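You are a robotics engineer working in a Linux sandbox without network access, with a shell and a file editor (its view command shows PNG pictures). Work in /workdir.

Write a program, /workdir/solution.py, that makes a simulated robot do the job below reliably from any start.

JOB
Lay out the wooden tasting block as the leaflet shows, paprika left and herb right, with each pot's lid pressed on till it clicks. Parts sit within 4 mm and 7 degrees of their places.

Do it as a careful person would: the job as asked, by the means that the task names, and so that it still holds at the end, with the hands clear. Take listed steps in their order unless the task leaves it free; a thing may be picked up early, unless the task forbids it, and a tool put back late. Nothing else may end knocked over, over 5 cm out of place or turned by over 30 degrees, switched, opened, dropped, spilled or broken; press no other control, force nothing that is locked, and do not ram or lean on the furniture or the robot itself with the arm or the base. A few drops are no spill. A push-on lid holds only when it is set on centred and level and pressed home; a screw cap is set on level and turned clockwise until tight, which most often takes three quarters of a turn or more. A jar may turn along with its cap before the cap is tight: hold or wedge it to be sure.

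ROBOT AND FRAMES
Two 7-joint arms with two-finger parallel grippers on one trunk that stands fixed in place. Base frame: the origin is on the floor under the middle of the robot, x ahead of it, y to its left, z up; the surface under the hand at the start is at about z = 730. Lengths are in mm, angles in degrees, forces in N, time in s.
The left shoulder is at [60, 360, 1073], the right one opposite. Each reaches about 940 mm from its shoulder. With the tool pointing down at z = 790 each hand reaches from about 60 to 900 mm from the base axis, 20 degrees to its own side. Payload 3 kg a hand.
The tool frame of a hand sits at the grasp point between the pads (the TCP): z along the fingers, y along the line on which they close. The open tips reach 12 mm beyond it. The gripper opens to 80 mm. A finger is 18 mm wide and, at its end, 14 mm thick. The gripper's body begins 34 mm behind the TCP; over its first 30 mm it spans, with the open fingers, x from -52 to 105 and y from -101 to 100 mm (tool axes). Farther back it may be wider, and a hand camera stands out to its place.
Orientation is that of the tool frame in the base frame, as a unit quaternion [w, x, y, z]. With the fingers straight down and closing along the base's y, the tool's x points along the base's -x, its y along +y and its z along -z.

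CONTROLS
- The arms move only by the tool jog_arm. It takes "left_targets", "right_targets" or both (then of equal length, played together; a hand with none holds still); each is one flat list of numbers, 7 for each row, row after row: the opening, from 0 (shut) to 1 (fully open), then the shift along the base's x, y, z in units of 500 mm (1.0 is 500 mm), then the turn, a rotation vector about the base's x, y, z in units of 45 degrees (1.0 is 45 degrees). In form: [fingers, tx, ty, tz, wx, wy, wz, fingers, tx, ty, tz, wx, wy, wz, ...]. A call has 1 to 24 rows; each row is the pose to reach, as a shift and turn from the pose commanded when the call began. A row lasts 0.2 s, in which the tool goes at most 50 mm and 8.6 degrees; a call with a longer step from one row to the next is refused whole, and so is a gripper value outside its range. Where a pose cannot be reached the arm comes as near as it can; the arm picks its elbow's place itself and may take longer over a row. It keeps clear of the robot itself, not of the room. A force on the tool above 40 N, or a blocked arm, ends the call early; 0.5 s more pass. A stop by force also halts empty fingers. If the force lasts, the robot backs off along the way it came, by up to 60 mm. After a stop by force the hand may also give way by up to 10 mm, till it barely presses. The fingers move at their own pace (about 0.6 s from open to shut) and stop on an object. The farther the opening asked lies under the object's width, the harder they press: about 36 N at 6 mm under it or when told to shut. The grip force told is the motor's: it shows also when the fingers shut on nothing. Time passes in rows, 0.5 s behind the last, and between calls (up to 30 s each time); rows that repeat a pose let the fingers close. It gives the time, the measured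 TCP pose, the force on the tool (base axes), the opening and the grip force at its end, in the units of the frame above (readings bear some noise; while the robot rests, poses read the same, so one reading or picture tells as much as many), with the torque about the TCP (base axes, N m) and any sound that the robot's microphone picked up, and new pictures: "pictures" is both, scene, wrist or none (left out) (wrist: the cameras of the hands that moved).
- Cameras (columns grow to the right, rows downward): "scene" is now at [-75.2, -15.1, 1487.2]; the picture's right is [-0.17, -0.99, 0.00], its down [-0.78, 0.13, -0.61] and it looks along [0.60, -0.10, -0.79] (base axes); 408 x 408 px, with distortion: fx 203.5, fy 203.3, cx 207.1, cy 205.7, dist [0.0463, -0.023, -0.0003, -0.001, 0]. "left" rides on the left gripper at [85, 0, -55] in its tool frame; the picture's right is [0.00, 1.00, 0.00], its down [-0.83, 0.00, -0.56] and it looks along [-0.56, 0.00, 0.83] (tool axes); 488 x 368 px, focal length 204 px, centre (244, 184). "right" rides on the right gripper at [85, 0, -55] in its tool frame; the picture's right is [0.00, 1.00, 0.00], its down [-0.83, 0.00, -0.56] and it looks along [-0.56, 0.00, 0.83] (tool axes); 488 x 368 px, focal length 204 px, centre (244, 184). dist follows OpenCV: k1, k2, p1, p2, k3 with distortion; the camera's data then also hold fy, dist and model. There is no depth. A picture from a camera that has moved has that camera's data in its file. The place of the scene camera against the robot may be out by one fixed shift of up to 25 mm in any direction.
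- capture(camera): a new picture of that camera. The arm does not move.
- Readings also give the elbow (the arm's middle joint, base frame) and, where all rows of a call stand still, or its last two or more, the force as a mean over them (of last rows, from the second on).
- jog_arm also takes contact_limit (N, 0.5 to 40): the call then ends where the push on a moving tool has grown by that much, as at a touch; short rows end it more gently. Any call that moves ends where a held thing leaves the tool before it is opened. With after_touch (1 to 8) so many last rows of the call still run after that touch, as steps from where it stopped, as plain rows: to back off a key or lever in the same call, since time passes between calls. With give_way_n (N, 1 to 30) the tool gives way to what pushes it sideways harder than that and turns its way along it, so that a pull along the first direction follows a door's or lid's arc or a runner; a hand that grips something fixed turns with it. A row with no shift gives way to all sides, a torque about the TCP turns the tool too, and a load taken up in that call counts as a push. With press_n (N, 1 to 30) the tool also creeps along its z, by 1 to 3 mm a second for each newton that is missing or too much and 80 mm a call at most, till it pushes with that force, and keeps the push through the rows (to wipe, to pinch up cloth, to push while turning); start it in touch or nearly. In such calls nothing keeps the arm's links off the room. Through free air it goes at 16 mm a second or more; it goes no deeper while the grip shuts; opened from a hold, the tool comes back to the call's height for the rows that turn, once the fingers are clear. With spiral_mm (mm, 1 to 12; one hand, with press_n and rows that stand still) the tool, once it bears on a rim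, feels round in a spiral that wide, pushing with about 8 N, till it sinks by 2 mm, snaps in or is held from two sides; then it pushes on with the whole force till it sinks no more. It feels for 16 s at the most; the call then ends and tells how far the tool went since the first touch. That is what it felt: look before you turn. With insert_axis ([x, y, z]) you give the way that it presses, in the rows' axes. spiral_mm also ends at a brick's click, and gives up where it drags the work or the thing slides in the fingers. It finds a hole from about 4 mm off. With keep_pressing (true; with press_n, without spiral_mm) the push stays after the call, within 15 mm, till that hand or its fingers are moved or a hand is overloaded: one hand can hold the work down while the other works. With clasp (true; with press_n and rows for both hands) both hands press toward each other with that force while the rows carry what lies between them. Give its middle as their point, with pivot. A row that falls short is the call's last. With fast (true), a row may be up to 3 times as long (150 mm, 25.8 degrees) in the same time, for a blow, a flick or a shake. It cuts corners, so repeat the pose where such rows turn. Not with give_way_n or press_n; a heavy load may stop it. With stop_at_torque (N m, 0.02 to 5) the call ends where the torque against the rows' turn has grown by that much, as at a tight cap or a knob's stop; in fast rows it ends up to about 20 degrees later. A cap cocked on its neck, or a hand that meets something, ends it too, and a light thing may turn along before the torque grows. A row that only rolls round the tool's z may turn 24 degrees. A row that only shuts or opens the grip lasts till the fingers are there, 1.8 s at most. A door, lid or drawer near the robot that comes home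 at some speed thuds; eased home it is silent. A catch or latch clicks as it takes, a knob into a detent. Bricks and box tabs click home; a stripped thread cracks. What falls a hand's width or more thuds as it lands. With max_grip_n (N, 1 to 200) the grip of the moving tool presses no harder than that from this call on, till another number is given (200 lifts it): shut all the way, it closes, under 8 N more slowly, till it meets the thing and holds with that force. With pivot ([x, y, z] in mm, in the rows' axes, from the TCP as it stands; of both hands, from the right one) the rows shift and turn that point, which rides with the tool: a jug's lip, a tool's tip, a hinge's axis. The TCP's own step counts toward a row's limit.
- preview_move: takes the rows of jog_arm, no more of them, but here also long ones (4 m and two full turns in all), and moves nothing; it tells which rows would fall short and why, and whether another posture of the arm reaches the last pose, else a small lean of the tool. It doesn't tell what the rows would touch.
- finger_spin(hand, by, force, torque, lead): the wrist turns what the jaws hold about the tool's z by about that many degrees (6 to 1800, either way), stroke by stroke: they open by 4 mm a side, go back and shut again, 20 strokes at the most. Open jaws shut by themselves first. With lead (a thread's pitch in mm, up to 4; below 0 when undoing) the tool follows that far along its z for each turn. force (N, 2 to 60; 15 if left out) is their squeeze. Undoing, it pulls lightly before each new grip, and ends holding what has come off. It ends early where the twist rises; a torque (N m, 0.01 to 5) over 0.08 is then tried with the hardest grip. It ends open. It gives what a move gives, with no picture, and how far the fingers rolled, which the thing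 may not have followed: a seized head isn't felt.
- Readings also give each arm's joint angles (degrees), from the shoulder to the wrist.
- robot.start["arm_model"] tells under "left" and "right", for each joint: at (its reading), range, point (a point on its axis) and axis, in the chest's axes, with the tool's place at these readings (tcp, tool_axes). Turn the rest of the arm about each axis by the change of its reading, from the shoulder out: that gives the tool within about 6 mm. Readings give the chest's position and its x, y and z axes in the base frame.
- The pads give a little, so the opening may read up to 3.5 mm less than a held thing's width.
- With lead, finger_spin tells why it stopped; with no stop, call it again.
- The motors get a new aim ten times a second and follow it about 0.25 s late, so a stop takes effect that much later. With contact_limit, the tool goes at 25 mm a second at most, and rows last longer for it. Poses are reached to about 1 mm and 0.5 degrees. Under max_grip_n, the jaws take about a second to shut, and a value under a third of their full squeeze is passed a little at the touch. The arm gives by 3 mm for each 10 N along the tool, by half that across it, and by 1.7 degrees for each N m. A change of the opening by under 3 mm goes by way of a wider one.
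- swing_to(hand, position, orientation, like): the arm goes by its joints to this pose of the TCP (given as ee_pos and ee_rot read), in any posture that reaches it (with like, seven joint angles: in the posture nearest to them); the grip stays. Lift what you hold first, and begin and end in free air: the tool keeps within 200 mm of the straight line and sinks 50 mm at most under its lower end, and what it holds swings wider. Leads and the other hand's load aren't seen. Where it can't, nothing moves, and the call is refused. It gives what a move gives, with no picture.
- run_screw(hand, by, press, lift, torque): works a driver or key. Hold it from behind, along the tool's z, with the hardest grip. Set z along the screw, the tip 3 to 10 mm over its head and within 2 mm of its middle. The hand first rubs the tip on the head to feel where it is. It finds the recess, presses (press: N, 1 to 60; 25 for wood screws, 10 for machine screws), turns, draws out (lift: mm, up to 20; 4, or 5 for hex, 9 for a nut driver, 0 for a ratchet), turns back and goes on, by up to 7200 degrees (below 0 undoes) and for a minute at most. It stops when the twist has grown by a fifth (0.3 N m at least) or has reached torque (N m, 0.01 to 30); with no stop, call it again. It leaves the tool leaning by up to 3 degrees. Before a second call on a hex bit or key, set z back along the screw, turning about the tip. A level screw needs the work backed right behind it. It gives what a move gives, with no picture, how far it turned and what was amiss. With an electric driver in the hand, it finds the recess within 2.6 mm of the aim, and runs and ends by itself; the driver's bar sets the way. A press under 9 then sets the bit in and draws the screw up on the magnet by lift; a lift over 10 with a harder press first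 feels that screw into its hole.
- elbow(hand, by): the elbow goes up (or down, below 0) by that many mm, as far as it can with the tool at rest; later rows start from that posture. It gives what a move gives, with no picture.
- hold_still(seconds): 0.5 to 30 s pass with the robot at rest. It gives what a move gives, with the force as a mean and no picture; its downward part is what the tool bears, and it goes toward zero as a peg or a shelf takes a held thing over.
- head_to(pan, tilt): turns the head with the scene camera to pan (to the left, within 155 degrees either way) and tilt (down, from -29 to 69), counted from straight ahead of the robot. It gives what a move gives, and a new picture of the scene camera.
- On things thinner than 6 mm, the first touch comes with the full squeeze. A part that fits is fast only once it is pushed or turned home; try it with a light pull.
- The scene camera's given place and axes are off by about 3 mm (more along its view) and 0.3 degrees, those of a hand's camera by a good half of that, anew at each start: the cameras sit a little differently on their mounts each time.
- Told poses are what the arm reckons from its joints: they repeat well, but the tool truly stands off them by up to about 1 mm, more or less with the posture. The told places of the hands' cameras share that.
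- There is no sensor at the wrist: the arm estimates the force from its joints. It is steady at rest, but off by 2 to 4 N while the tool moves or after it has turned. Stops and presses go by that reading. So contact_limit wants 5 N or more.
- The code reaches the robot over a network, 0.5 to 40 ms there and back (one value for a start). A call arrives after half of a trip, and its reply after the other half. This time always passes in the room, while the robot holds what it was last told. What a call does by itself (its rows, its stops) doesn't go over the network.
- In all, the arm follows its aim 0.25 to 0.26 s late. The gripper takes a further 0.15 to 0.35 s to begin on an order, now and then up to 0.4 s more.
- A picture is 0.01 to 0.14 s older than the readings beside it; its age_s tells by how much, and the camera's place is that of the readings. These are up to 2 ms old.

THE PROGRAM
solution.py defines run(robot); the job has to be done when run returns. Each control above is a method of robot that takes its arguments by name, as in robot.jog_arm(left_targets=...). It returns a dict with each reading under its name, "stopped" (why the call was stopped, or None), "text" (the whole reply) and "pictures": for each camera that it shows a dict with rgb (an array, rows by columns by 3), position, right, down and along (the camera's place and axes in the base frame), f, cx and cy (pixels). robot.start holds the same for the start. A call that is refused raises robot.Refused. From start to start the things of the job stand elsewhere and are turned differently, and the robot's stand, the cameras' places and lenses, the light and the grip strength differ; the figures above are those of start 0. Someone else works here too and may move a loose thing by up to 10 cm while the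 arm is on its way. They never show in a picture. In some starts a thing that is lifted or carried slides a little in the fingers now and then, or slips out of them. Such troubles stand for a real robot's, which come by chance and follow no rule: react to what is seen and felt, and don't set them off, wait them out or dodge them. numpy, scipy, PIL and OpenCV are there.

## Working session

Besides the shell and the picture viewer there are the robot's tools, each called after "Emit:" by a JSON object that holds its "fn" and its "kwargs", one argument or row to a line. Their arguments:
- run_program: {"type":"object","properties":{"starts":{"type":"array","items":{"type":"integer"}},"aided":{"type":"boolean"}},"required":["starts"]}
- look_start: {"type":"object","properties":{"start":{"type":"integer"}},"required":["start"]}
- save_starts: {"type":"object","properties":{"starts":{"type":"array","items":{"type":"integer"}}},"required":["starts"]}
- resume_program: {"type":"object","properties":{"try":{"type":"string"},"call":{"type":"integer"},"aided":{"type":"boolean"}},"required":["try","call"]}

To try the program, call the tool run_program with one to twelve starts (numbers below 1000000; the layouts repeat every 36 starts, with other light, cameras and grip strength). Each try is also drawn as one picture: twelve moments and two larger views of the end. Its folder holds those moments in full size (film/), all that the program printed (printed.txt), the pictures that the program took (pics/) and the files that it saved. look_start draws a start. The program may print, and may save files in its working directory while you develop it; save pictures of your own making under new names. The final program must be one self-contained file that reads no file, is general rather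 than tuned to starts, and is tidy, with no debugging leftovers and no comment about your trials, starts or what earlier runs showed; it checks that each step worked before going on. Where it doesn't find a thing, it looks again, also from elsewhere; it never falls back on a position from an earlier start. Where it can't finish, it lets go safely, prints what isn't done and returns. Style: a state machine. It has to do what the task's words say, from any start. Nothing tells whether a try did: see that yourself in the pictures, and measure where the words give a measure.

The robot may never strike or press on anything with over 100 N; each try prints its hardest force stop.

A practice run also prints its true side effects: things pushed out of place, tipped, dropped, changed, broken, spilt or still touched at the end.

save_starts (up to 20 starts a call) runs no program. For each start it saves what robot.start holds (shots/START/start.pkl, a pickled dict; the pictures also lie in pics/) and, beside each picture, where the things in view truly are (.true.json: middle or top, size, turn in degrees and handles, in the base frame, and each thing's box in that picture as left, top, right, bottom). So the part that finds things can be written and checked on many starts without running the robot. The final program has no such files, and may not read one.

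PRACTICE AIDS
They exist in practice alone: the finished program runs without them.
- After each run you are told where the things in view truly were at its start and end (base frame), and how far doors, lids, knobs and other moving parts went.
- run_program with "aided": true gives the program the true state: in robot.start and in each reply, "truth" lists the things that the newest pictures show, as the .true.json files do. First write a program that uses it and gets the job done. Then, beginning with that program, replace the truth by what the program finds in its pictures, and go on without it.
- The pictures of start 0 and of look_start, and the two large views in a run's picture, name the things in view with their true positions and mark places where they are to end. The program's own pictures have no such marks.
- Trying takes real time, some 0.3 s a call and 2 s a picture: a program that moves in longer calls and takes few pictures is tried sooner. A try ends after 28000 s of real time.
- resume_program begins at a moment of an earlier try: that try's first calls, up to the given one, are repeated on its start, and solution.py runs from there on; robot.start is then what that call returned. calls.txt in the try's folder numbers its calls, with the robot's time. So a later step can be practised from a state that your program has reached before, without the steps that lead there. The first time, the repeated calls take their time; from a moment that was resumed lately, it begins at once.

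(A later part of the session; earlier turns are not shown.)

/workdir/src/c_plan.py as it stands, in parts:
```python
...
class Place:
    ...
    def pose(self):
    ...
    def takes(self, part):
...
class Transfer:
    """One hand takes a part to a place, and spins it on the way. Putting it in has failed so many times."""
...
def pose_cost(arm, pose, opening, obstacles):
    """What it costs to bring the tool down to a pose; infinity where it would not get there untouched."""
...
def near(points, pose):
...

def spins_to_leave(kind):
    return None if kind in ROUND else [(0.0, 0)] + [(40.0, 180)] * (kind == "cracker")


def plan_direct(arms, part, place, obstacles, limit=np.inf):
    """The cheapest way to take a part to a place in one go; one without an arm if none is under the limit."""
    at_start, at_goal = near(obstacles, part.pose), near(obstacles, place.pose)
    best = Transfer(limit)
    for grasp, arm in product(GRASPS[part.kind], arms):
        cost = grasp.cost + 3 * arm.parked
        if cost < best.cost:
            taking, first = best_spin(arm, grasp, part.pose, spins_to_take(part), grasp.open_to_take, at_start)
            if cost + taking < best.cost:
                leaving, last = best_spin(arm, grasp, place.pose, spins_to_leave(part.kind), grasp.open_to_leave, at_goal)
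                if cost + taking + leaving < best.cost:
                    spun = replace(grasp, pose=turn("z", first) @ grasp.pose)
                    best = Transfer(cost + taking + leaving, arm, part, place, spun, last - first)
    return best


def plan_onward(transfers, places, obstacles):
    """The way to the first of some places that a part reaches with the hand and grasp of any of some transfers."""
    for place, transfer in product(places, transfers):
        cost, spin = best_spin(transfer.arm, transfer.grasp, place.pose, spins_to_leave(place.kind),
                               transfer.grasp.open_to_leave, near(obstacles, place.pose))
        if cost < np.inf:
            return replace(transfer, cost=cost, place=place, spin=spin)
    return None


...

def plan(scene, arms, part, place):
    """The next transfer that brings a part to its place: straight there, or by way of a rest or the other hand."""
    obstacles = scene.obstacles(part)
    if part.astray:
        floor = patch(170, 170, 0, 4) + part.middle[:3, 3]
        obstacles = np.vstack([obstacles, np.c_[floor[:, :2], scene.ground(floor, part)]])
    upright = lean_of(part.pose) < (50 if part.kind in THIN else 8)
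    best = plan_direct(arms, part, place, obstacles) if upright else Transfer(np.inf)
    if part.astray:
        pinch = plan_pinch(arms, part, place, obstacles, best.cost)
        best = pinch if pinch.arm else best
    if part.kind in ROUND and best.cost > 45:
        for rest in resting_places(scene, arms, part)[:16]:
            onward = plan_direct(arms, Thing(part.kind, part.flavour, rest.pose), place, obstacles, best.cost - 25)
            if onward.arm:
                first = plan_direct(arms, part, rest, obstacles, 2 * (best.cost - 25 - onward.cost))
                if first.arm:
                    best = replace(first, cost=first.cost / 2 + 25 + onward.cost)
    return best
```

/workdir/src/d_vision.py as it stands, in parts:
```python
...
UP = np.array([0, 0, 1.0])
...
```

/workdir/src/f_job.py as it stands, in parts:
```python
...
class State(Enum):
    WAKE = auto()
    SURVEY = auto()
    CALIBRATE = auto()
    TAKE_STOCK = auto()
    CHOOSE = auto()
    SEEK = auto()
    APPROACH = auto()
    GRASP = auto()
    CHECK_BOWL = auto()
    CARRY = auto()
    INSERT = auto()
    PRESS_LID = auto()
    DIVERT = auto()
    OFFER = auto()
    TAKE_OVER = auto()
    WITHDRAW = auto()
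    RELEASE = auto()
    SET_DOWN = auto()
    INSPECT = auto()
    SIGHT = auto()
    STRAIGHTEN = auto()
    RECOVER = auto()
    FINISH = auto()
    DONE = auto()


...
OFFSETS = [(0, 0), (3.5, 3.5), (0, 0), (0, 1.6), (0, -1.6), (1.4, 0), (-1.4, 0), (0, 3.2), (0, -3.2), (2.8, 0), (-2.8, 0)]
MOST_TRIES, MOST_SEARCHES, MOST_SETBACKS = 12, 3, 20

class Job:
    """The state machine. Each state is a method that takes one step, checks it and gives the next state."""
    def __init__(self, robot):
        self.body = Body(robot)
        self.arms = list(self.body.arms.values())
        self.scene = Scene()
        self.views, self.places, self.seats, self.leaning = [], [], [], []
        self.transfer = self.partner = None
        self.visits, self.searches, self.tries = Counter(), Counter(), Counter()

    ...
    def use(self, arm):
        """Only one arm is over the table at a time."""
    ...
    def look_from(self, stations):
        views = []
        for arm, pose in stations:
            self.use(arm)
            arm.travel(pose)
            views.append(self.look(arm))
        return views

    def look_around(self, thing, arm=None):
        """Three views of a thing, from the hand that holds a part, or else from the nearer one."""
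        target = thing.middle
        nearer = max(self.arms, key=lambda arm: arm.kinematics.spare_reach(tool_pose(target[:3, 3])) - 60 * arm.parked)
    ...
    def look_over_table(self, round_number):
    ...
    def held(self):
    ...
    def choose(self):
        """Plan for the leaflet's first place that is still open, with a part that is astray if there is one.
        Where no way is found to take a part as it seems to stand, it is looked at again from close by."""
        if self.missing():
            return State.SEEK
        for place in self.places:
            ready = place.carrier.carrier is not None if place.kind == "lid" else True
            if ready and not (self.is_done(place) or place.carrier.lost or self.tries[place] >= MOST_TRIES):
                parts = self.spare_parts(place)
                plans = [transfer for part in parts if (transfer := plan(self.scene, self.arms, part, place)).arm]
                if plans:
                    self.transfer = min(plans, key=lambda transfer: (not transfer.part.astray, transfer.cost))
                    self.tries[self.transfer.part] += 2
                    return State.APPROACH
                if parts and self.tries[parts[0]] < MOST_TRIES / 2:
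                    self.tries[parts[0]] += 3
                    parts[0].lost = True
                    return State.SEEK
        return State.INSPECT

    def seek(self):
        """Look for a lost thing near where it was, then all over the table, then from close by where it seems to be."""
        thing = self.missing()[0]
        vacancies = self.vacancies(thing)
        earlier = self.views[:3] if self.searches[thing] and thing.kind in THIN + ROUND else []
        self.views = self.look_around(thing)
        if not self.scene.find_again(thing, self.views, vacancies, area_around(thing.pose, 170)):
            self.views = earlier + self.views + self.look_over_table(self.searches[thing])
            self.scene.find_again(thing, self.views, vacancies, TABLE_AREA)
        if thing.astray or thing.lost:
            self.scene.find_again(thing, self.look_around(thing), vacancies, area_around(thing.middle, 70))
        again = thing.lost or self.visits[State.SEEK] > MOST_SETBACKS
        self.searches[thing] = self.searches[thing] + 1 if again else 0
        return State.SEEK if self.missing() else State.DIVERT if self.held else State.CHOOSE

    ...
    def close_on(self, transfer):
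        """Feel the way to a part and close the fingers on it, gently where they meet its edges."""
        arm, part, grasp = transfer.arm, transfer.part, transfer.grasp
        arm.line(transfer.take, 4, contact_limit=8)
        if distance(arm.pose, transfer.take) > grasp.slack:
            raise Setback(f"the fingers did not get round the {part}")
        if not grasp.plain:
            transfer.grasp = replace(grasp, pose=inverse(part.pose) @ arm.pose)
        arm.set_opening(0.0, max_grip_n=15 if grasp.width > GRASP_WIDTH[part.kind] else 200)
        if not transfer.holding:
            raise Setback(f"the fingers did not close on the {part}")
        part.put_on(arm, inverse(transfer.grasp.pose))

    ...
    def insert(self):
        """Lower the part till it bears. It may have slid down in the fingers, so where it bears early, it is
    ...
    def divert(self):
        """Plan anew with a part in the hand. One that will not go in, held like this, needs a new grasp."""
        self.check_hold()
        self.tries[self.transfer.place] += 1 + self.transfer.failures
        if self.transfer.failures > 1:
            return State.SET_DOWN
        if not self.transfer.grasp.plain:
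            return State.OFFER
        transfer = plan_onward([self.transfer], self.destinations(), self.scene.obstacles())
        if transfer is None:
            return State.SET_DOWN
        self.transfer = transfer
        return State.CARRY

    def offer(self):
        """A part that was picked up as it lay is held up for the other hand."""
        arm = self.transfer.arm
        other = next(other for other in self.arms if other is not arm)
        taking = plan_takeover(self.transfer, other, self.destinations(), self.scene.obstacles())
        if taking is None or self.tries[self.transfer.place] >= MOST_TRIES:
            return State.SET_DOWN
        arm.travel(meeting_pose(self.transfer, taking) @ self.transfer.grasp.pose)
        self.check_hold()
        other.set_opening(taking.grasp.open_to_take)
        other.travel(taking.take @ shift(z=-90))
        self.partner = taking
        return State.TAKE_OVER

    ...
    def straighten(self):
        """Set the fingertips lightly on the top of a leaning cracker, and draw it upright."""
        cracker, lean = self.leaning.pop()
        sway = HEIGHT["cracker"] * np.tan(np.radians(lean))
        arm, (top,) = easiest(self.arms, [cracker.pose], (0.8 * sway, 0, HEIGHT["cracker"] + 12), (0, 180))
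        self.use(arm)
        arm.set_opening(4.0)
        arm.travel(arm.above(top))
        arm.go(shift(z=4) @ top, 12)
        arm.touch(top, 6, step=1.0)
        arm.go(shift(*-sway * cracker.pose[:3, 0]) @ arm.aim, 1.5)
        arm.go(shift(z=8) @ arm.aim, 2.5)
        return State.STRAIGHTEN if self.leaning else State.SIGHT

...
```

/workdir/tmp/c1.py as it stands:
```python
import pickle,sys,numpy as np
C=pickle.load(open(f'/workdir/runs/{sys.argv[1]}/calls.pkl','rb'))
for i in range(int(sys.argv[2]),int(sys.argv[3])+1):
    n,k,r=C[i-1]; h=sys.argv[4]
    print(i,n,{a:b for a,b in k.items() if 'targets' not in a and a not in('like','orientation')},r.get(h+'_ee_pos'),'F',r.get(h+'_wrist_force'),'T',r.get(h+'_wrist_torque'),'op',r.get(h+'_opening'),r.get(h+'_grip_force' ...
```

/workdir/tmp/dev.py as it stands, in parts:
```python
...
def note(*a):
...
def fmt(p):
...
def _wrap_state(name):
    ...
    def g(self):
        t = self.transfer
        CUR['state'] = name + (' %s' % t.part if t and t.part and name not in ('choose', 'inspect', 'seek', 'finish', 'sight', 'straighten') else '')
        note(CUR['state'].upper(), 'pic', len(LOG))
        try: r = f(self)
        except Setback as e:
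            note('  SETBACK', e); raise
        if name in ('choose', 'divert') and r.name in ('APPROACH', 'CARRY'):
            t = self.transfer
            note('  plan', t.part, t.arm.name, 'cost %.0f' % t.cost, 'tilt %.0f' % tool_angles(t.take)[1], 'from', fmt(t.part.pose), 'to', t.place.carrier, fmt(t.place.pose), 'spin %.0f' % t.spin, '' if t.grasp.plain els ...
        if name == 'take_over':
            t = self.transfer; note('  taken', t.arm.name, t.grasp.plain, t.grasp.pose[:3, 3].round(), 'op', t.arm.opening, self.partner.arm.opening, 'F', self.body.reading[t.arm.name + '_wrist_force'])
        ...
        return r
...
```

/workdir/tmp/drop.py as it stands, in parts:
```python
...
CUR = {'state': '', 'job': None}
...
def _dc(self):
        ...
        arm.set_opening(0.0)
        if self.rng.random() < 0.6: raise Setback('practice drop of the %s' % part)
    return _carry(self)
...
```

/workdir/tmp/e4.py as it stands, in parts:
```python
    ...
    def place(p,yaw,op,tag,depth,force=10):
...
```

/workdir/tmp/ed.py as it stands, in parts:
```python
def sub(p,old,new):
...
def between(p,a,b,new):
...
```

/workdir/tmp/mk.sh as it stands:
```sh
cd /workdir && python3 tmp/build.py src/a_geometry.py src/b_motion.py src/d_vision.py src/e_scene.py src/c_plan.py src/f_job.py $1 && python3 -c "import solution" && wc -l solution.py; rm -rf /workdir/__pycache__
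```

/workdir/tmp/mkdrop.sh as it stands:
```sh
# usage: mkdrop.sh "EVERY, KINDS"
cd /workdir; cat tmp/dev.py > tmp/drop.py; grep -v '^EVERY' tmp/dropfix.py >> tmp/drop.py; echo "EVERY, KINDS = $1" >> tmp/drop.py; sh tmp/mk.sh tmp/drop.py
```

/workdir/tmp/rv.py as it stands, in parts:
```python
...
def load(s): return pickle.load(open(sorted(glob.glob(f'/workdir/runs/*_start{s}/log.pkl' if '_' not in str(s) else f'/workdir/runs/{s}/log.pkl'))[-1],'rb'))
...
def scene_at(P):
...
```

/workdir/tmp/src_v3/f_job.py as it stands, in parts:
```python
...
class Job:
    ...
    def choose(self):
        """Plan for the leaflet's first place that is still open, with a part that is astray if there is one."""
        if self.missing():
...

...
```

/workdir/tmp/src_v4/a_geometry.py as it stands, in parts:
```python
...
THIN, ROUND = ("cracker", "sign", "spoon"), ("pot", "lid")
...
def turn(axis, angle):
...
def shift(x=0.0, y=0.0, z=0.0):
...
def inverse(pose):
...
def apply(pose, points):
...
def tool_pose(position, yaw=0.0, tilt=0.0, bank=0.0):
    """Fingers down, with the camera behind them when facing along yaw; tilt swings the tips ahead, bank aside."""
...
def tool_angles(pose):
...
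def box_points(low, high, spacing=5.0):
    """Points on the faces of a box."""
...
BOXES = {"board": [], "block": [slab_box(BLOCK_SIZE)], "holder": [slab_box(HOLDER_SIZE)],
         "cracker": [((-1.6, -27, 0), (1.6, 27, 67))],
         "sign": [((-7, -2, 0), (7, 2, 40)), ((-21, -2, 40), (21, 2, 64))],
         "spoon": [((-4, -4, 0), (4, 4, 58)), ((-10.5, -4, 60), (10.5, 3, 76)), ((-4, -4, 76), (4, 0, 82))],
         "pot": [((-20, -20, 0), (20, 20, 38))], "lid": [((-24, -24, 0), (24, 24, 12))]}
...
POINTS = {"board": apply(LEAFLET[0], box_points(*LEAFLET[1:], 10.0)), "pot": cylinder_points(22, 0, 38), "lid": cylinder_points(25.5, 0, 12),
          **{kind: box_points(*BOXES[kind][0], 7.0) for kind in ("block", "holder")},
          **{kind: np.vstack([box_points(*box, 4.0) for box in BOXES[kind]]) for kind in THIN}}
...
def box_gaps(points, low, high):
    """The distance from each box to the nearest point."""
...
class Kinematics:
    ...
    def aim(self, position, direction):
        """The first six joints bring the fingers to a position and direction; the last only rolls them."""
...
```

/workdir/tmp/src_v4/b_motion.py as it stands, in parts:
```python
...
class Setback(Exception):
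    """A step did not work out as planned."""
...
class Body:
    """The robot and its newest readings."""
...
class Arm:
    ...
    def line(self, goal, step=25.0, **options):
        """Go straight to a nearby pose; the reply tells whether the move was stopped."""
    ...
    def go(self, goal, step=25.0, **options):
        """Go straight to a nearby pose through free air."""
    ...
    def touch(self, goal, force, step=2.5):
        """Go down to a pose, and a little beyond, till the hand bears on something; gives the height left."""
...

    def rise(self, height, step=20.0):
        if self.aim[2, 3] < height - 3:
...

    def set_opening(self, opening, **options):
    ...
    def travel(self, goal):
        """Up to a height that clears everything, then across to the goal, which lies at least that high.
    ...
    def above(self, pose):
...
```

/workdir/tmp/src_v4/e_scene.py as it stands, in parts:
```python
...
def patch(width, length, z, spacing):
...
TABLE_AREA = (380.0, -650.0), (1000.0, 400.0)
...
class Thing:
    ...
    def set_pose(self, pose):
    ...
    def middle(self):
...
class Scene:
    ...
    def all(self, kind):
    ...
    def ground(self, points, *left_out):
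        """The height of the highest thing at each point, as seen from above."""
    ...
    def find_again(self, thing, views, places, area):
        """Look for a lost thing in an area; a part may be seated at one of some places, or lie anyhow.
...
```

```bash
cd /workdir/tmp; python3 - <<'E'
from ed import *
# relieve pressure
sub('f_job.py','''            raise Setback(f"the fingers did not get round the {part}")
''','''            raise Setback(f"the fingers did not get round the {part}")
        arm.ease_off()
''')
sub('b_motion.py','''    def rise(self, height, step=20.0):''','''    def ease_off(self):
        """Stop pressing on whatever keeps the fingertips short of their aim."""
        short = (inverse(self.pose) @ self.aim)[2, 3]
        if short > 1:
            self.line(self.aim @ shift(z=-short))

    def rise(self, height, step=20.0):''')
# any spin on the board
sub('c_plan.py','''def spins_to_leave(kind):
    return None if kind in ROUND else [(0.0, 0)] + [(40.0, 180)] * (kind == "cracker")
''','''def spins_to_leave(place):
    return None if place.kind in ROUND or not place.depth else [(0.0, 0)] + [(40.0, 180)] * (place.kind == "cracker")
''')
sub('c_plan.py','spins_to_leave(part.kind)','spins_to_leave(place)')
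sub('c_plan.py','spins_to_leave(place.kind),','spins_to_leave(place),')
sub('f_job.py','''        if transfer is None:
            return State.SET_DOWN
        self.transfer = transfer
''','''        if transfer is None:
            return State.OFFER if self.held.kind in THIN else State.SET_DOWN
        self.transfer = transfer
''')
sub('f_job.py','''"""A part that was picked up as it lay is held up for the other hand."""''','''"""A part that cannot be put in as it is held is held up for the other hand."""''')
# survey only
sub('f_job.py','''        """Look for a lost thing near where it was, then all over the table, then from close by where it seems to be."""''',
'''        """Look for a lost thing near where it was, then all over the table, then from close by where it seems to be.
        Near views outweigh far ones, so the second search of the table does without them."""''')
sub('f_job.py','''            self.views = earlier + self.views + self.look_over_table(self.searches[thing])
            self.scene.find_again(thing, self.views, vacancies, TABLE_AREA)
''','''            far = self.look_over_table(self.searches[thing])
            self.views = earlier + self.views + far
            self.scene.find_again(thing, far if self.searches[thing] == 1 else self.views, vacancies, TABLE_AREA)
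''')
# drag
sub('c_plan.py','''def plan(scene, arms, part, place):
    """The next transfer that brings a part to its place: straight there, or by way of a rest or the other hand."""
    obstacles = scene.obstacles(part)
    if part.astray:
        floor = patch(170, 170, 0, 4) + part.middle[:3, 3]
        obstacles = np.vstack([obstacles, np.c_[floor[:, :2], scene.ground(floor, part)]])
''','''def surroundings(scene, part):
    """All other things, and the ground around a part."""
    floor = patch(170, 170, 0, 4) + part.middle[:3, 3]
    return np.vstack([scene.obstacles(part), np.c_[floor[:, :2], scene.ground(floor, part)]])


def plan_drag(scene, arms, part):
    """An arm, the pose at which its fingertips rest on a part, and the way along which the part gains most room."""
    obstacles, own = near(surroundings(scene, part), part.pose), apply(part.pose, POINTS[part.kind])
    walls = obstacles[obstacles[:, 2] > own[:, 2].min() + 5]
    x, y, _ = part.middle[:3, 3]
    top = own[np.linalg.norm(own[:, :2] - [x, y], axis=1) < 26 * (part.kind in ROUND) + 10, 2].max()
    low, high = np.array(BOXES[part.kind], float).transpose(1, 0, 2)
    ways = {bearing: 36 * turn("z", bearing)[:3, 0] for bearing in range(0, 360, 30)}
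    room = {bearing: sum(box_gaps(apply(inverse(part.pose), walls - share * way), low, high).min()
                         for share in (0.3, 0.6, 1)) for bearing, way in ways.items()}
    for bearing, ahead in product(sorted(room, key=room.get, reverse=True)[:4], (0, 0.17)):
        starts = [tool_pose([x, y, top + 12] + ahead * ways[bearing], bearing + side) for side in range(0, 360, 90)]
        costs = [(sum(pose_cost(arm, pose, 4, obstacles) for pose in (start, shift(*ways[bearing]) @ start)), arm, start)
                 for arm, start in product(arms, starts)]
        cost, arm, start = min(costs, key=lambda item: item[0])
        if cost < np.inf:
            return arm, start, ways[bearing]
    return None


def plan(scene, arms, part, place):
    """The next transfer that brings a part to its place: straight there, or by way of a rest or the other hand."""
    obstacles = surroundings(scene, part) if part.astray else scene.obstacles(part)
''')
sub('f_job.py','''    SEEK = auto()
''','''    SEEK = auto()
    DRAG = auto()
''')
sub('f_job.py','''        self.transfer = self.partner = None
''','''        self.transfer = self.partner = self.stuck = None
''')
sub('f_job.py','''        """Plan for the leaflet's first place that is still open, with a part that is astray if there is one.
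        Where no way is found to take a part as it seems to stand, it is looked at again from close by."""''','''        """Plan for the leaflet's first place that is still open, with a part that is astray if there is one."""''')
sub('f_job.py','''                if parts and self.tries[parts[0]] < MOST_TRIES / 2:
                    self.tries[parts[0]] += 3
                    parts[0].lost = True
                    return State.SEEK
        return State.INSPECT
''','''                if parts:
                    self.stuck = parts[0]
                    return State.DRAG
        return State.INSPECT

    def draw_along(self, arm, start, way):
        """Set the fingertips lightly on something, and draw it along some way."""
        self.use(arm)
        arm.set_opening(4.0)
        arm.travel(arm.above(start))
        arm.go(shift(z=8) @ start, 12)
        arm.touch(start, 6, step=1.0)
        arm.go(shift(*way) @ arm.aim, 1.5)
        arm.go(shift(z=8) @ arm.aim, 2.5)

    def drag(self):
        """A part that cannot be taken as it lies is drawn clear, if it has tumbled, and is looked at again."""
        part = self.stuck
        self.tries[part] += 2
        stroke = plan_drag(self.scene, self.arms, part) if part.tumbled and part.carrier is None else None
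        part.lost = True
        if stroke:
            arm, start, way = stroke
            self.draw_along(arm, start, way - UP)
            part.set_pose(shift(*way) @ part.pose)
        return State.SEEK
''')
sub('f_job.py','''        """Set the fingertips lightly on the top of a leaning cracker, and draw it upright."""''','''        """Draw a leaning cracker upright by its top."""''')
sub('f_job.py','''        self.use(arm)
        arm.set_opening(4.0)
        arm.travel(arm.above(top))
        arm.go(shift(z=4) @ top, 12)
        arm.touch(top, 6, step=1.0)
        arm.go(shift(*-sway * cracker.pose[:3, 0]) @ arm.aim, 1.5)
        arm.go(shift(z=8) @ arm.aim, 2.5)
''','''        self.draw_along(arm, top, -sway * cracker.pose[:3, 0])
''')
E
cat > p6.py <<'E'
import sys; sys.path.insert(0,'/workdir/tmp')
from rv import *
import pickle
st=pickle.load(open('/workdir/shots/0/start.pkl','rb'))
arms=list(Body(NS(start=st)).arms.values())
S=scene_at(load('034_start216')[124])
t=[t for t in S.things if t.kind=='spoon' and not t.lost][0]
t0=time.time(); r=plan_drag(S,arms,t); print(t.middle[:3,3],r[0].name,r[1][:3,3],np.array(tool_angles(r[1])),r[2],time.time()-t0)
E
python3 p6.py
```

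```text
[563.67  10.77 744.11] left [563.67  10.77 761.33] [-180.    0.    0.] [-36.   0.   0.] 0.1530153751373291
```

```bash
cd /workdir/tmp; python3 - <<'E'
from ed import *
between('c_plan.py','def plan_drag(','def plan(scene','''def plan_drag(scene, arms, part):
    """An arm, the pose at which its fingertips rest on a part, and the way along which the part gains most room."""
    obstacles = near(surroundings(scene, part), part.pose)
    own = apply(part.pose, np.vstack([box_points(*box) for box in BOXES[part.kind]]))
    x, y, _ = part.middle[:3, 3]
    top = own[np.linalg.norm(own[:, :2] - [x, y], axis=1) < 10, 2].max()
    walls = obstacles[obstacles[:, 2] > own[:, 2].min() + 5]
    low, high = np.array(BOXES[part.kind], float).transpose(1, 0, 2)
    ways = {bearing: 36 * turn("z", bearing)[:3, 0] for bearing in range(0, 360, 30)}
    room = {bearing: sum(box_gaps(apply(inverse(part.pose), walls - share * way), low, high).min()
                         for share in (0.3, 0.6, 1)) for bearing, way in ways.items()}
    for bearing, ahead in product(sorted(room, key=room.get, reverse=True)[:4], (0, 0.17)):
        for side, arm in product((0, 180, 90, 270), sorted(arms, key=lambda arm: arm.parked)):
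            start = tool_pose([x, y, top + 12] + ahead * ways[bearing], bearing + side)
            if all(pose_cost(arm, pose, 4, obstacles) < np.inf for pose in (start, shift(*ways[bearing]) @ start)):
                return arm, start, ways[bearing]
    return None


''')
sub('f_job.py','''                if parts:
                    self.stuck''','''                if parts and self.drags[parts[0]] < MOST_DRAGS:
                    self.stuck''')
between('f_job.py','    def drag(self):','        part.lost = True\n        if stroke','''    def drag(self):
        """A part that cannot be taken is looked at again; a fallen one or a lid is first drawn into the open."""
        part = self.stuck
        hemmed_in = part.astray or part.kind == "lid" and part.carrier is None and self.drags[part]
        stroke = plan_drag(self.scene, self.arms, part) if hemmed_in else None
        self.drags[part] += 1
''')
sub('f_job.py','MOST_TRIES, MOST_SEARCHES, MOST_SETBACKS = 12, 3, 20','MOST_TRIES, MOST_SEARCHES, MOST_DRAGS, MOST_SETBACKS = 12, 3, 3, 20')
sub('f_job.py','self.visits, self.searches, self.tries = Counter(), Counter(), Counter()','self.visits, self.searches, self.drags, self.tries = Counter(), Counter(), Counter(), Counter()')
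E
python3 p6.py; cat >> dev.py <<'E'
_pd = plan_drag
def plan_drag(scene, arms, part):
    r = _pd(scene, arms, part); note('    drag plan', part, fmt(part.middle), r and (r[0].name, fmt(r[1]), r[2].round())); return r
E
sed -i "s/'sight', 'straighten') else/'sight', 'straighten', 'drag') else/" dev.py; cd ..; sh tmp/mkdrop.sh "1, ('spoon',)"
```

```text
[563.67  10.77 744.11] left [563.67  10.77 760.97] [-180.    0.    0.] [-36.   0.   0.] 0.13772368431091309
2150 solution.py
```

Emit:
{"fn": "run_program", "kwargs": {
  "starts": [216,246,250,222],
  "aided": true
}}

```text
start 216: the program ran to its end; ended at 721 s after 511 calls; force stops 0; side effects: none; picture: runs/035_start216/film.png
truly, at the start (base frame, mm): tasting block middle [630.0, -197.0, 752.0], turned -143.0 degrees; paprika cracker middle [625.0, -393.0, 777.0], turned -90.0 degrees; paprika cracker middle [625.0, 79.0, 777.0], turned -90.0 degrees; paprika cracker middle [625.0, -449.0, 777.0], turned -90.0 degrees; paprika dip pot middle [833.0, -109.0, 759.0], turned 61.0 degrees; tasting spoon middle [607.0, -27.0, 785.0], turned -90.0 degrees; paprika sign middle [643.0, -494.0, 776.0], turned -90.0 degrees; herb cracker middle [625.0, 107.0, 777.0], turned -90.0 degrees; herb cracker middle [625.0, -421.0, 777.0], turned -90.0 degrees; herb cracker middle [625.0, 51.0, 777.0], turned -90.0 degrees; herb dip pot middle [759.0, -515.0, 759.0], turned -117.0 degrees; tasting spoon middle [607.0, -527.0, 785.0], turned -90.0 degrees; herb sign middle [643.0, 6.0, 776.0], turned -90.0 degrees; orange pot lid middle [837.0, -534.0, 746.0], turned -167.0 degrees; green pot lid middle [778.0, 41.0, 746.0], turned 125.0 degrees; slotted holder middle [625.0, 40.0, 750.0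], turned -90.0 degrees
truly, at the end (base frame, mm): tasting block middle [630.0, -197.0, 752.0], turned -143.0 degrees; paprika cracker middle [668.0, -211.0, 779.0], turned -143.0 degrees; paprika cracker middle [710.0, -180.0, 779.0], turned -143.0 degrees; paprika cracker middle [689.0, -196.0, 779.0], turned -143.0 degrees; paprika dip pot middle [644.0, -139.0, 765.0], turned 34.0 degrees; tasting spoon middle [690.0, -104.0, 787.0], turned -145.0 degrees; paprika sign middle [737.0, -160.0, 778.0], turned -143.0 degrees; herb cracker middle [633.0, -238.0, 779.0], turned -143.0 degrees; herb cracker middle [612.0, -254.0, 779.0], turned -143.0 degrees; herb cracker middle [591.0, -268.0, 779.0], turned -143.0 degrees; herb dip pot middle [571.0, -193.0, 765.0], turned 9.0 degrees; tasting spoon middle [523.0, -228.0, 787.0], turned -143.0 degrees; herb sign middle [564.0, -290.0, 778.0], turned -143.0 degrees; orange pot lid middle [644.0, -139.0, 783.0], turned 167.0 degrees; green pot lid middle [571.0, -193.0, 783.0], turned 102.0 degrees; slotted holder middle [625.0, -460.0, 750.0], turned -90.0 degrees
CARRY: practice drop of the spoon
CARRY: the spoon slipped out
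Done: every part is in its place, and both lids clicked.

start 246: the program ran to its end; ended at 830 s after 567 calls; force stops 0; side effects: none; picture: runs/035_start246/film.png
truly, at the start (base frame, mm): tasting block middle [705.0, -90.0, 752.0], turned -172.0 degrees; paprika cracker middle [675.0, -293.0, 777.0], turned -90.0 degrees; paprika cracker middle [675.0, 179.0, 777.0], turned -90.0 degrees; paprika cracker middle [675.0, -349.0, 777.0], turned -90.0 degrees; paprika dip pot middle [880.0, 54.0, 759.0], turned 177.0 degrees; tasting spoon middle [657.0, 73.0, 785.0], turned -90.0 degrees; paprika sign middle [693.0, -394.0, 776.0], turned -90.0 degrees; herb cracker middle [675.0, 207.0, 777.0], turned -90.0 degrees; herb cracker middle [675.0, -321.0, 777.0], turned -90.0 degrees; herb cracker middle [675.0, 151.0, 777.0], turned -90.0 degrees; herb dip pot middle [829.0, -372.0, 759.0], turned -13.0 degrees; tasting spoon middle [657.0, -427.0, 785.0], turned -90.0 degrees; herb sign middle [693.0, 106.0, 776.0], turned -90.0 degrees; orange pot lid middle [785.0, -450.0, 746.0], turned 81.0 degrees; green pot lid middle [895.0, 212.0, 746.0], turned 66.0 degrees; slotted holder middle [675.0, 140.0, 750.0], turned -90.0 degrees
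truly, at the end (base frame, mm): tasting block middle [705.0, -90.0, 752.0], turned -172.0 degrees; paprika cracker middle [732.0, -123.0, 779.0], turned -172.0 degrees; paprika cracker middle [783.0, -114.0, 779.0], turned -172.0 degrees; paprika cracker middle [758.0, -118.0, 779.0], turned -172.0 degrees; paprika dip pot middle [746.0, -47.0, 765.0], turned 17.0 degrees; tasting spoon middle [804.0, -39.0, 787.0], turned -175.0 degrees; paprika sign middle [818.0, -110.0, 778.0], turned -172.0 degrees; herb cracker middle [662.0, -131.0, 779.0], turned -172.0 degrees; herb cracker middle [689.0, -128.0, 779.0], turned -172.0 degrees; herb cracker middle [636.0, -135.0, 779.0], turned -172.0 degrees; herb dip pot middle [656.0, -59.0, 765.0], turned 90.0 degrees; herb sign middle [604.0, -140.0, 778.0], turned -172.0 degrees; orange pot lid middle [746.0, -47.0, 783.0], turned 173.0 degrees; green pot lid middle [656.0, -59.0, 783.0], turned 26.0 degrees; slotted holder middle [675.0, -360.0, 750.0], turned -90.0 degrees; red cloth middle [740.0, -614.0, 735.0], its own corners [[875.0, -543.0, 731.0], [868.0, -689.0, 731.0], [617.0, -714.0, 731.0], [610.0, -578.0, 731.0]], 56% lying open
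CARRY: practice drop of the spoon
CARRY: the spoon slipped out
Done: every part is in its place, and both lids clicked.

start 250: the program ran to its end; ended at 802 s after 551 calls; force stops 0; side effects: none; picture: runs/035_start250/film.png
truly, at the start (base frame, mm): tasting block middle [656.0, -119.0, 752.0], turned -36.0 degrees; paprika cracker middle [675.0, -293.0, 777.0], turned -90.0 degrees; paprika cracker middle [675.0, 179.0, 777.0], turned -90.0 degrees; paprika cracker middle [675.0, -349.0, 777.0], turned -90.0 degrees; paprika dip pot middle [876.0, -4.0, 759.0], turned -62.0 degrees; tasting spoon middle [657.0, 73.0, 785.0], turned -90.0 degrees; paprika sign middle [693.0, -394.0, 776.0], turned -90.0 degrees; herb cracker middle [675.0, 207.0, 777.0], turned -90.0 degrees; herb cracker middle [675.0, -321.0, 777.0], turned -90.0 degrees; herb cracker middle [675.0, 151.0, 777.0], turned -90.0 degrees; herb dip pot middle [850.0, -210.0, 759.0], turned -156.0 degrees; tasting spoon middle [657.0, -427.0, 785.0], turned -90.0 degrees; herb sign middle [693.0, 106.0, 776.0], turned -90.0 degrees; orange pot lid middle [765.0, -306.0, 746.0], turned -38.0 degrees; green pot lid middle [794.0, 119.0, 746.0], turned 79.0 degrees; spice jar middle [420.0, -573.0, 1340.0], turned 168.0 degrees
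truly, at the end (base frame, mm): tasting block middle [656.0, -119.0, 752.0], turned -36.0 degrees; paprika cracker middle [659.0, -77.0, 779.0], turned -36.0 degrees; paprika cracker middle [617.0, -46.0, 779.0], turned -36.0 degrees; paprika cracker middle [638.0, -61.0, 779.0], turned -36.0 degrees; paprika dip pot middle [597.0, -122.0, 765.0], turned 105.0 degrees; tasting spoon middle [550.0, -88.0, 787.0], turned -36.0 degrees; paprika sign middle [590.0, -28.0, 778.0], turned -36.0 degrees; herb cracker middle [696.0, -103.0, 779.0], turned -36.0 degrees; herb cracker middle [715.0, -119.0, 779.0], turned -36.0 degrees; herb cracker middle [736.0, -134.0, 779.0], turned -36.0 degrees; herb dip pot middle [671.0, -176.0, 765.0], turned -120.0 degrees; tasting spoon middle [718.0, -212.0, 787.0], turned -38.0 degrees; herb sign middle [764.0, -155.0, 778.0], turned -36.0 degrees; orange pot lid middle [597.0, -122.0, 783.0], turned -4.0 degrees; green pot lid middle [671.0, -176.0, 783.0], turned 102.0 degrees; slotted holder middle [675.0, -360.0, 750.0], turned -90.0 degrees
CARRY: practice drop of the spoon
CARRY: practice drop of the spoon
Done: every part is in its place, and both lids clicked.

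start 222: the program ran to its end; ended at 970 s after 661 calls; force stops 1, the hardest at 40 N; side effects: none; picture: runs/035_start222/film.png
truly, at the start (base frame, mm): tasting block middle [571.0, -116.0, 752.0], turned 170.0 degrees; paprika cracker middle [625.0, -343.0, 777.0], turned -90.0 degrees; paprika cracker middle [625.0, 129.0, 777.0], turned -90.0 degrees; paprika cracker middle [625.0, -399.0, 777.0], turned -90.0 degrees; paprika dip pot middle [772.0, -75.0, 759.0], turned -171.0 degrees; tasting spoon middle [607.0, 23.0, 785.0], turned -90.0 degrees; paprika sign middle [643.0, -444.0, 776.0], turned -90.0 degrees; herb cracker middle [625.0, 157.0, 777.0], turned -90.0 degrees; herb cracker middle [625.0, -371.0, 777.0], turned -90.0 degrees; herb cracker middle [625.0, 101.0, 777.0], turned -90.0 degrees; herb dip pot middle [774.0, -300.0, 759.0], turned 108.0 degrees; tasting spoon middle [607.0, -477.0, 785.0], turned -90.0 degrees; herb sign middle [643.0, 56.0, 776.0], turned -90.0 degrees; orange pot lid middle [819.0, -385.0, 746.0], turned 8.0 degrees; green pot lid middle [772.0, 37.0, 746.0], turned 177.0 degrees; slotted holder middle [625.0, -410.0, 750.0], turned -90.0 degrees
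truly, at the end (base frame, mm): tasting block middle [571.0, -116.0, 752.0], turned 170.0 degrees; paprika cracker middle [613.0, -158.0, 779.0], turned 170.0 degrees; paprika cracker middle [587.0, -154.0, 779.0], turned 170.0 degrees; paprika cracker middle [639.0, -162.0, 779.0], turned 170.0 degrees; paprika dip pot middle [623.0, -88.0, 765.0], turned -122.0 degrees; tasting spoon middle [681.0, -97.0, 787.0], turned 168.0 degrees; paprika sign middle [672.0, -169.0, 778.0], turned 170.0 degrees; herb cracker middle [544.0, -145.0, 779.0], turned 170.0 degrees; herb cracker middle [519.0, -140.0, 779.0], turned 170.0 degrees; herb cracker middle [493.0, -136.0, 779.0], turned 170.0 degrees; herb dip pot middle [533.0, -71.0, 765.0], turned -176.0 degrees; tasting spoon middle [476.0, -59.0, 787.0], turned 172.0 degrees; herb sign middle [459.0, -131.0, 778.0], turned 169.0 degrees; orange pot lid middle [623.0, -88.0, 783.0], turned 66.0 degrees; green pot lid middle [533.0, -71.0, 783.0], turned 129.0 degrees; slotted holder middle [625.0, -410.0, 750.0], turned -90.0 degrees
CARRY: practice drop of the spoon
CARRY: the right hand fell short
INSERT: the spoon did not go in
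TAKE_OVER: the fingers did not close on the spoon
Done: every part is in its place, and both lids clicked.
```

```bash
cd /workdir; grep -c DRAG runs/035_*/notes.txt; sed -n '/DROP/,$p' runs/035_start222/notes.txt | grep -v "confirm\|lean\|fit \|RECOVER\|CHOOSE\|APPROACH" | cut -c1-190 | tail -n +17 | head -62
```

```text
runs/035_start216/notes.txt:0
runs/035_start222/notes.txt:0
runs/035_start246/notes.txt:0
runs/035_start250/notes.txt:0
 603.4 #403   plan spoon right cost 65 tilt 0 from (446.9 -368.3 735.1 y89.9 l91.2) to block (681.5 -98.0 746.0 y169.5 l0.0) spin 0 PINCH w8 at [ 0.  4. 12.]
 614.0 #409 GRASP SPOON pic 87
 622.5 #414   held op 6.8
 622.5 #414 OFFER SPOON pic 87
 635.8 #422 TAKE_OVER SPOON pic 87
 641.4 #425   taken left True [ 0.  0. 60.] op 5.5 6.8 F [0.8, 0.7, 0.8]
 641.4 #425 WITHDRAW SPOON pic 87
 651.1 #431 CHECK_BOWL SPOON pic 87
 656.2 #435     bowl 0.253
 656.2 #435     bowl 0.234
 659.5 #438     bowl 0.295
 659.5 #438     bowl 0.247
 662.9 #441     bowl 0.288
 662.9 #441     bowl 0.255
 662.9 #441 DIVERT SPOON pic 90
 662.9 #441   plan spoon left cost 3 tilt 0 from (561.5 -105.9 864.4 y22.3 l0.2) to block (681.5 -98.0 746.0 y169.5 l0.0) spin 0 
 662.9 #441 CARRY SPOON pic 90
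 671.5 #446 INSERT SPOON pic 92
 677.3 #448     touch 8 left 0.6 op 5.5
 677.3 #448 RELEASE SPOON pic 92
 681.6 #452   plan spoon right cost 6 tilt -0 from (608.3 -476.7 744.0 y-89.9 l0.0) to block (477.1 -59.7 746.0 y169.6 l0.0) spin 0 
 693.9 #461 GRASP SPOON pic 95
 701.9 #466   held op 5.7
 707.7 #470   HEARD thud
 708.9 #470 DROP spoon f 0.93 pic 95
 710.0 #471 CARRY SPOON pic 95
 714.7 #476   SETBACK the right hand fell short
 720.8 #480 SEEK pic 96
 729.6 #489     silhouette spoon 3 q0.49 (469.5 -132.3 792.2 y-160.7 l109.9) 
 746.0 #498     silhouette spoon 3 q0.50 (467.0 -129.8 794.2 y-87.4 l110.4) 
 746.0 #498     spoon (467.0 -129.8 794.2 y-7.3 l110.4) 
 746.0 #498   plan spoon right cost 76 tilt 0 from (467.0 -129.8 794.2 y-7.3 l110.4) to block (477.7 -59.9 746.0 y169.6 l0.0) spin 0 PINCH w8 at [ 0. -4. 43.]
 760.7 #504 GRASP SPOON pic 104
 768.8 #509   held op 7.0
 768.8 #509 OFFER SPOON pic 104
 778.4 #516 TAKE_OVER SPOON pic 104
 784.3 #519   taken left True [ 0.  0. 65.] op 7.5 7.0 F [2.1, 1.8, -1.0]
 784.3 #519 WITHDRAW SPOON pic 104
 796.0 #525 CHECK_BOWL SPOON pic 104
 800.6 #529     bowl 0.228
 800.6 #529     bowl 0.237
 804.0 #532     bowl 0.240
 804.0 #532     bowl 0.237
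 807.4 #535     bowl 0.213
 807.4 #535     bowl 0.237
 807.4 #535 DIVERT SPOON pic 107
 807.4 #535   plan spoon left cost 1 tilt 0 from (532.3 -117.4 868.7 y-157.7 l29.9) to block (477.7 -59.9 746.0 y169.6 l0.0) spin 0 
 807.4 #535 CARRY SPOON pic 107
 812.0 #540 INSERT SPOON pic 109
 816.7 #542     touch 8 left 13.2 op 7.5
 822.2 #545     touch 8 left 14.3 op 7.3
 826.0 #548     touch 8 left 11.8 op 7.5
 829.6 #551     touch 8 left 12.1 op 7.5
 833.5 #554     touch 8 left 12.1 op 7.3
 837.2 #557     touch 8 left 11.4 op 7.5
 841.0 #560     touch 8 left 11.4 op 7.5
 844.6 #563     touch 8 left 12.8 op 7.5
 848.4 #566     touch 8 left 14.3 op 7.5
 852.0 #569     touch 8 left 12.4 op 7.5
 855.9 #572     touch 8 left 11.2 op 7.3
 857.0 #573   SETBACK the spoon did not go in
 860.3 #575 DIVERT SPOON pic 109
```

```bash
cd /workdir; sed -n '/860.3 #575/,$p' runs/035_start222/notes.txt | grep -v "confirm\|lean\|fit \|CHOOSE\|APPROACH" | cut -c1-190 | head -40; python3 tmp/c1.py 035_start222 474 477 right | cut -c1-250
```

```text
 860.3 #575 DIVERT SPOON pic 109
 860.3 #575 OFFER SPOON pic 109
 873.0 #584 TAKE_OVER SPOON pic 109
 878.8 #587   SETBACK the fingers did not close on the spoon
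 878.8 #587 RECOVER SPOON pic 109
 878.8 #587 WITHDRAW SPOON pic 109
 888.2 #593 DIVERT SPOON pic 109
 888.2 #593 OFFER SPOON pic 109
 899.2 #601 TAKE_OVER SPOON pic 109
 904.8 #604   taken right True [ 0.  0. 60.] op 6.2 7.3 F [-3.8, 0.2, 1.3]
 904.8 #604 WITHDRAW SPOON pic 109
 914.7 #610 CHECK_BOWL SPOON pic 109
 919.4 #614     bowl 0.257
 919.4 #614     bowl 0.280
 922.8 #617     bowl 0.252
 922.8 #617     bowl 0.288
 926.1 #620     bowl 0.260
 926.1 #620     bowl 0.283
 926.1 #620 DIVERT SPOON pic 112
 926.1 #620   plan spoon right cost 1 tilt -0 from (560.4 -123.2 864.9 y-89.7 l0.1) to block (478.3 -59.8 746.0 y169.5 l0.0) spin 0 
 926.1 #620 CARRY SPOON pic 112
 932.3 #625 INSERT SPOON pic 114
 938.1 #627     touch 8 left -4.0 op 5.7
 938.1 #627 RELEASE SPOON pic 114
 942.8 #631 INSPECT pic 115
 951.7 #640 SIGHT pic 118
 965.4 #658 FINISH pic 124
 969.9 #661 END cpu 65
474 capture {'camera': 'right'} None F None T None op None None 
475 jog_arm {} [478.4, -58.9, 853.3] F [2.5, 0.7, 17.1] T [-0.07, 0.46, -0.26] op 0.0 21.2 
476 jog_arm {} [478.8, -58.9, 853.0] F [1.7, -0.4, 29.0] T [0.05, 0.3, -0.21] op 0.0 20.8 
477 jog_arm {'max_grip_n': 200} [480.5, -59.0, 855.4] F [0.6, -1.0, 7.5] T [0.03, 0.36, -0.12] op 22.1 0.1 
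```

```bash
cd /workdir; grep -B3 -A3 "40 N" runs/035_start222/notes.txt | cut -c1-200; cat > tmp/dragfix.py <<'E'
_plan = plan
def plan(scene, arms, part, place):
    j = CUR['job']
    if part.tumbled and part.carrier is None and j.drags[part] < (1 if part.astray else 2 * (part.kind == 'lid')): return Transfer(np.inf)
    if any(p.astray and not p.lost and place.takes(p) for p in scene.things) and not part.astray: return Transfer(np.inf)
    return _plan(scene, arms, part, place)
_sp = Job.spare_parts
Job.spare_parts = lambda self, place: sorted(_sp(self, place), key=lambda p: not p.astray)
E
sed -i 's/self.rng.random() < 0.6/True/' tmp/dropfix.py; sh tmp/mkdrop.sh "3, ('cracker','sign','spoon','lid','pot')"; cat tmp/dragfix.py >> tmp/drop.py; sh tmp/mk.sh tmp/drop.py
```

```text
 562.1 #377   held op 6.5
 562.1 #377 OFFER SPOON pic 79
 562.1 #377 SET_DOWN SPOON pic 79
 569.3 #382   STOPPED stopped in row 22 (right hand): the force on the tool passed its limit at 40 N (the readings are from after the stop); the commanded pose is now the measured one
 574.1 #382     touch 8 left -0.3 op 6.5
 576.9 #384 CHOOSE pic 79
 576.9 #384 SEEK pic 79
2150 solution.py
2158 solution.py
```

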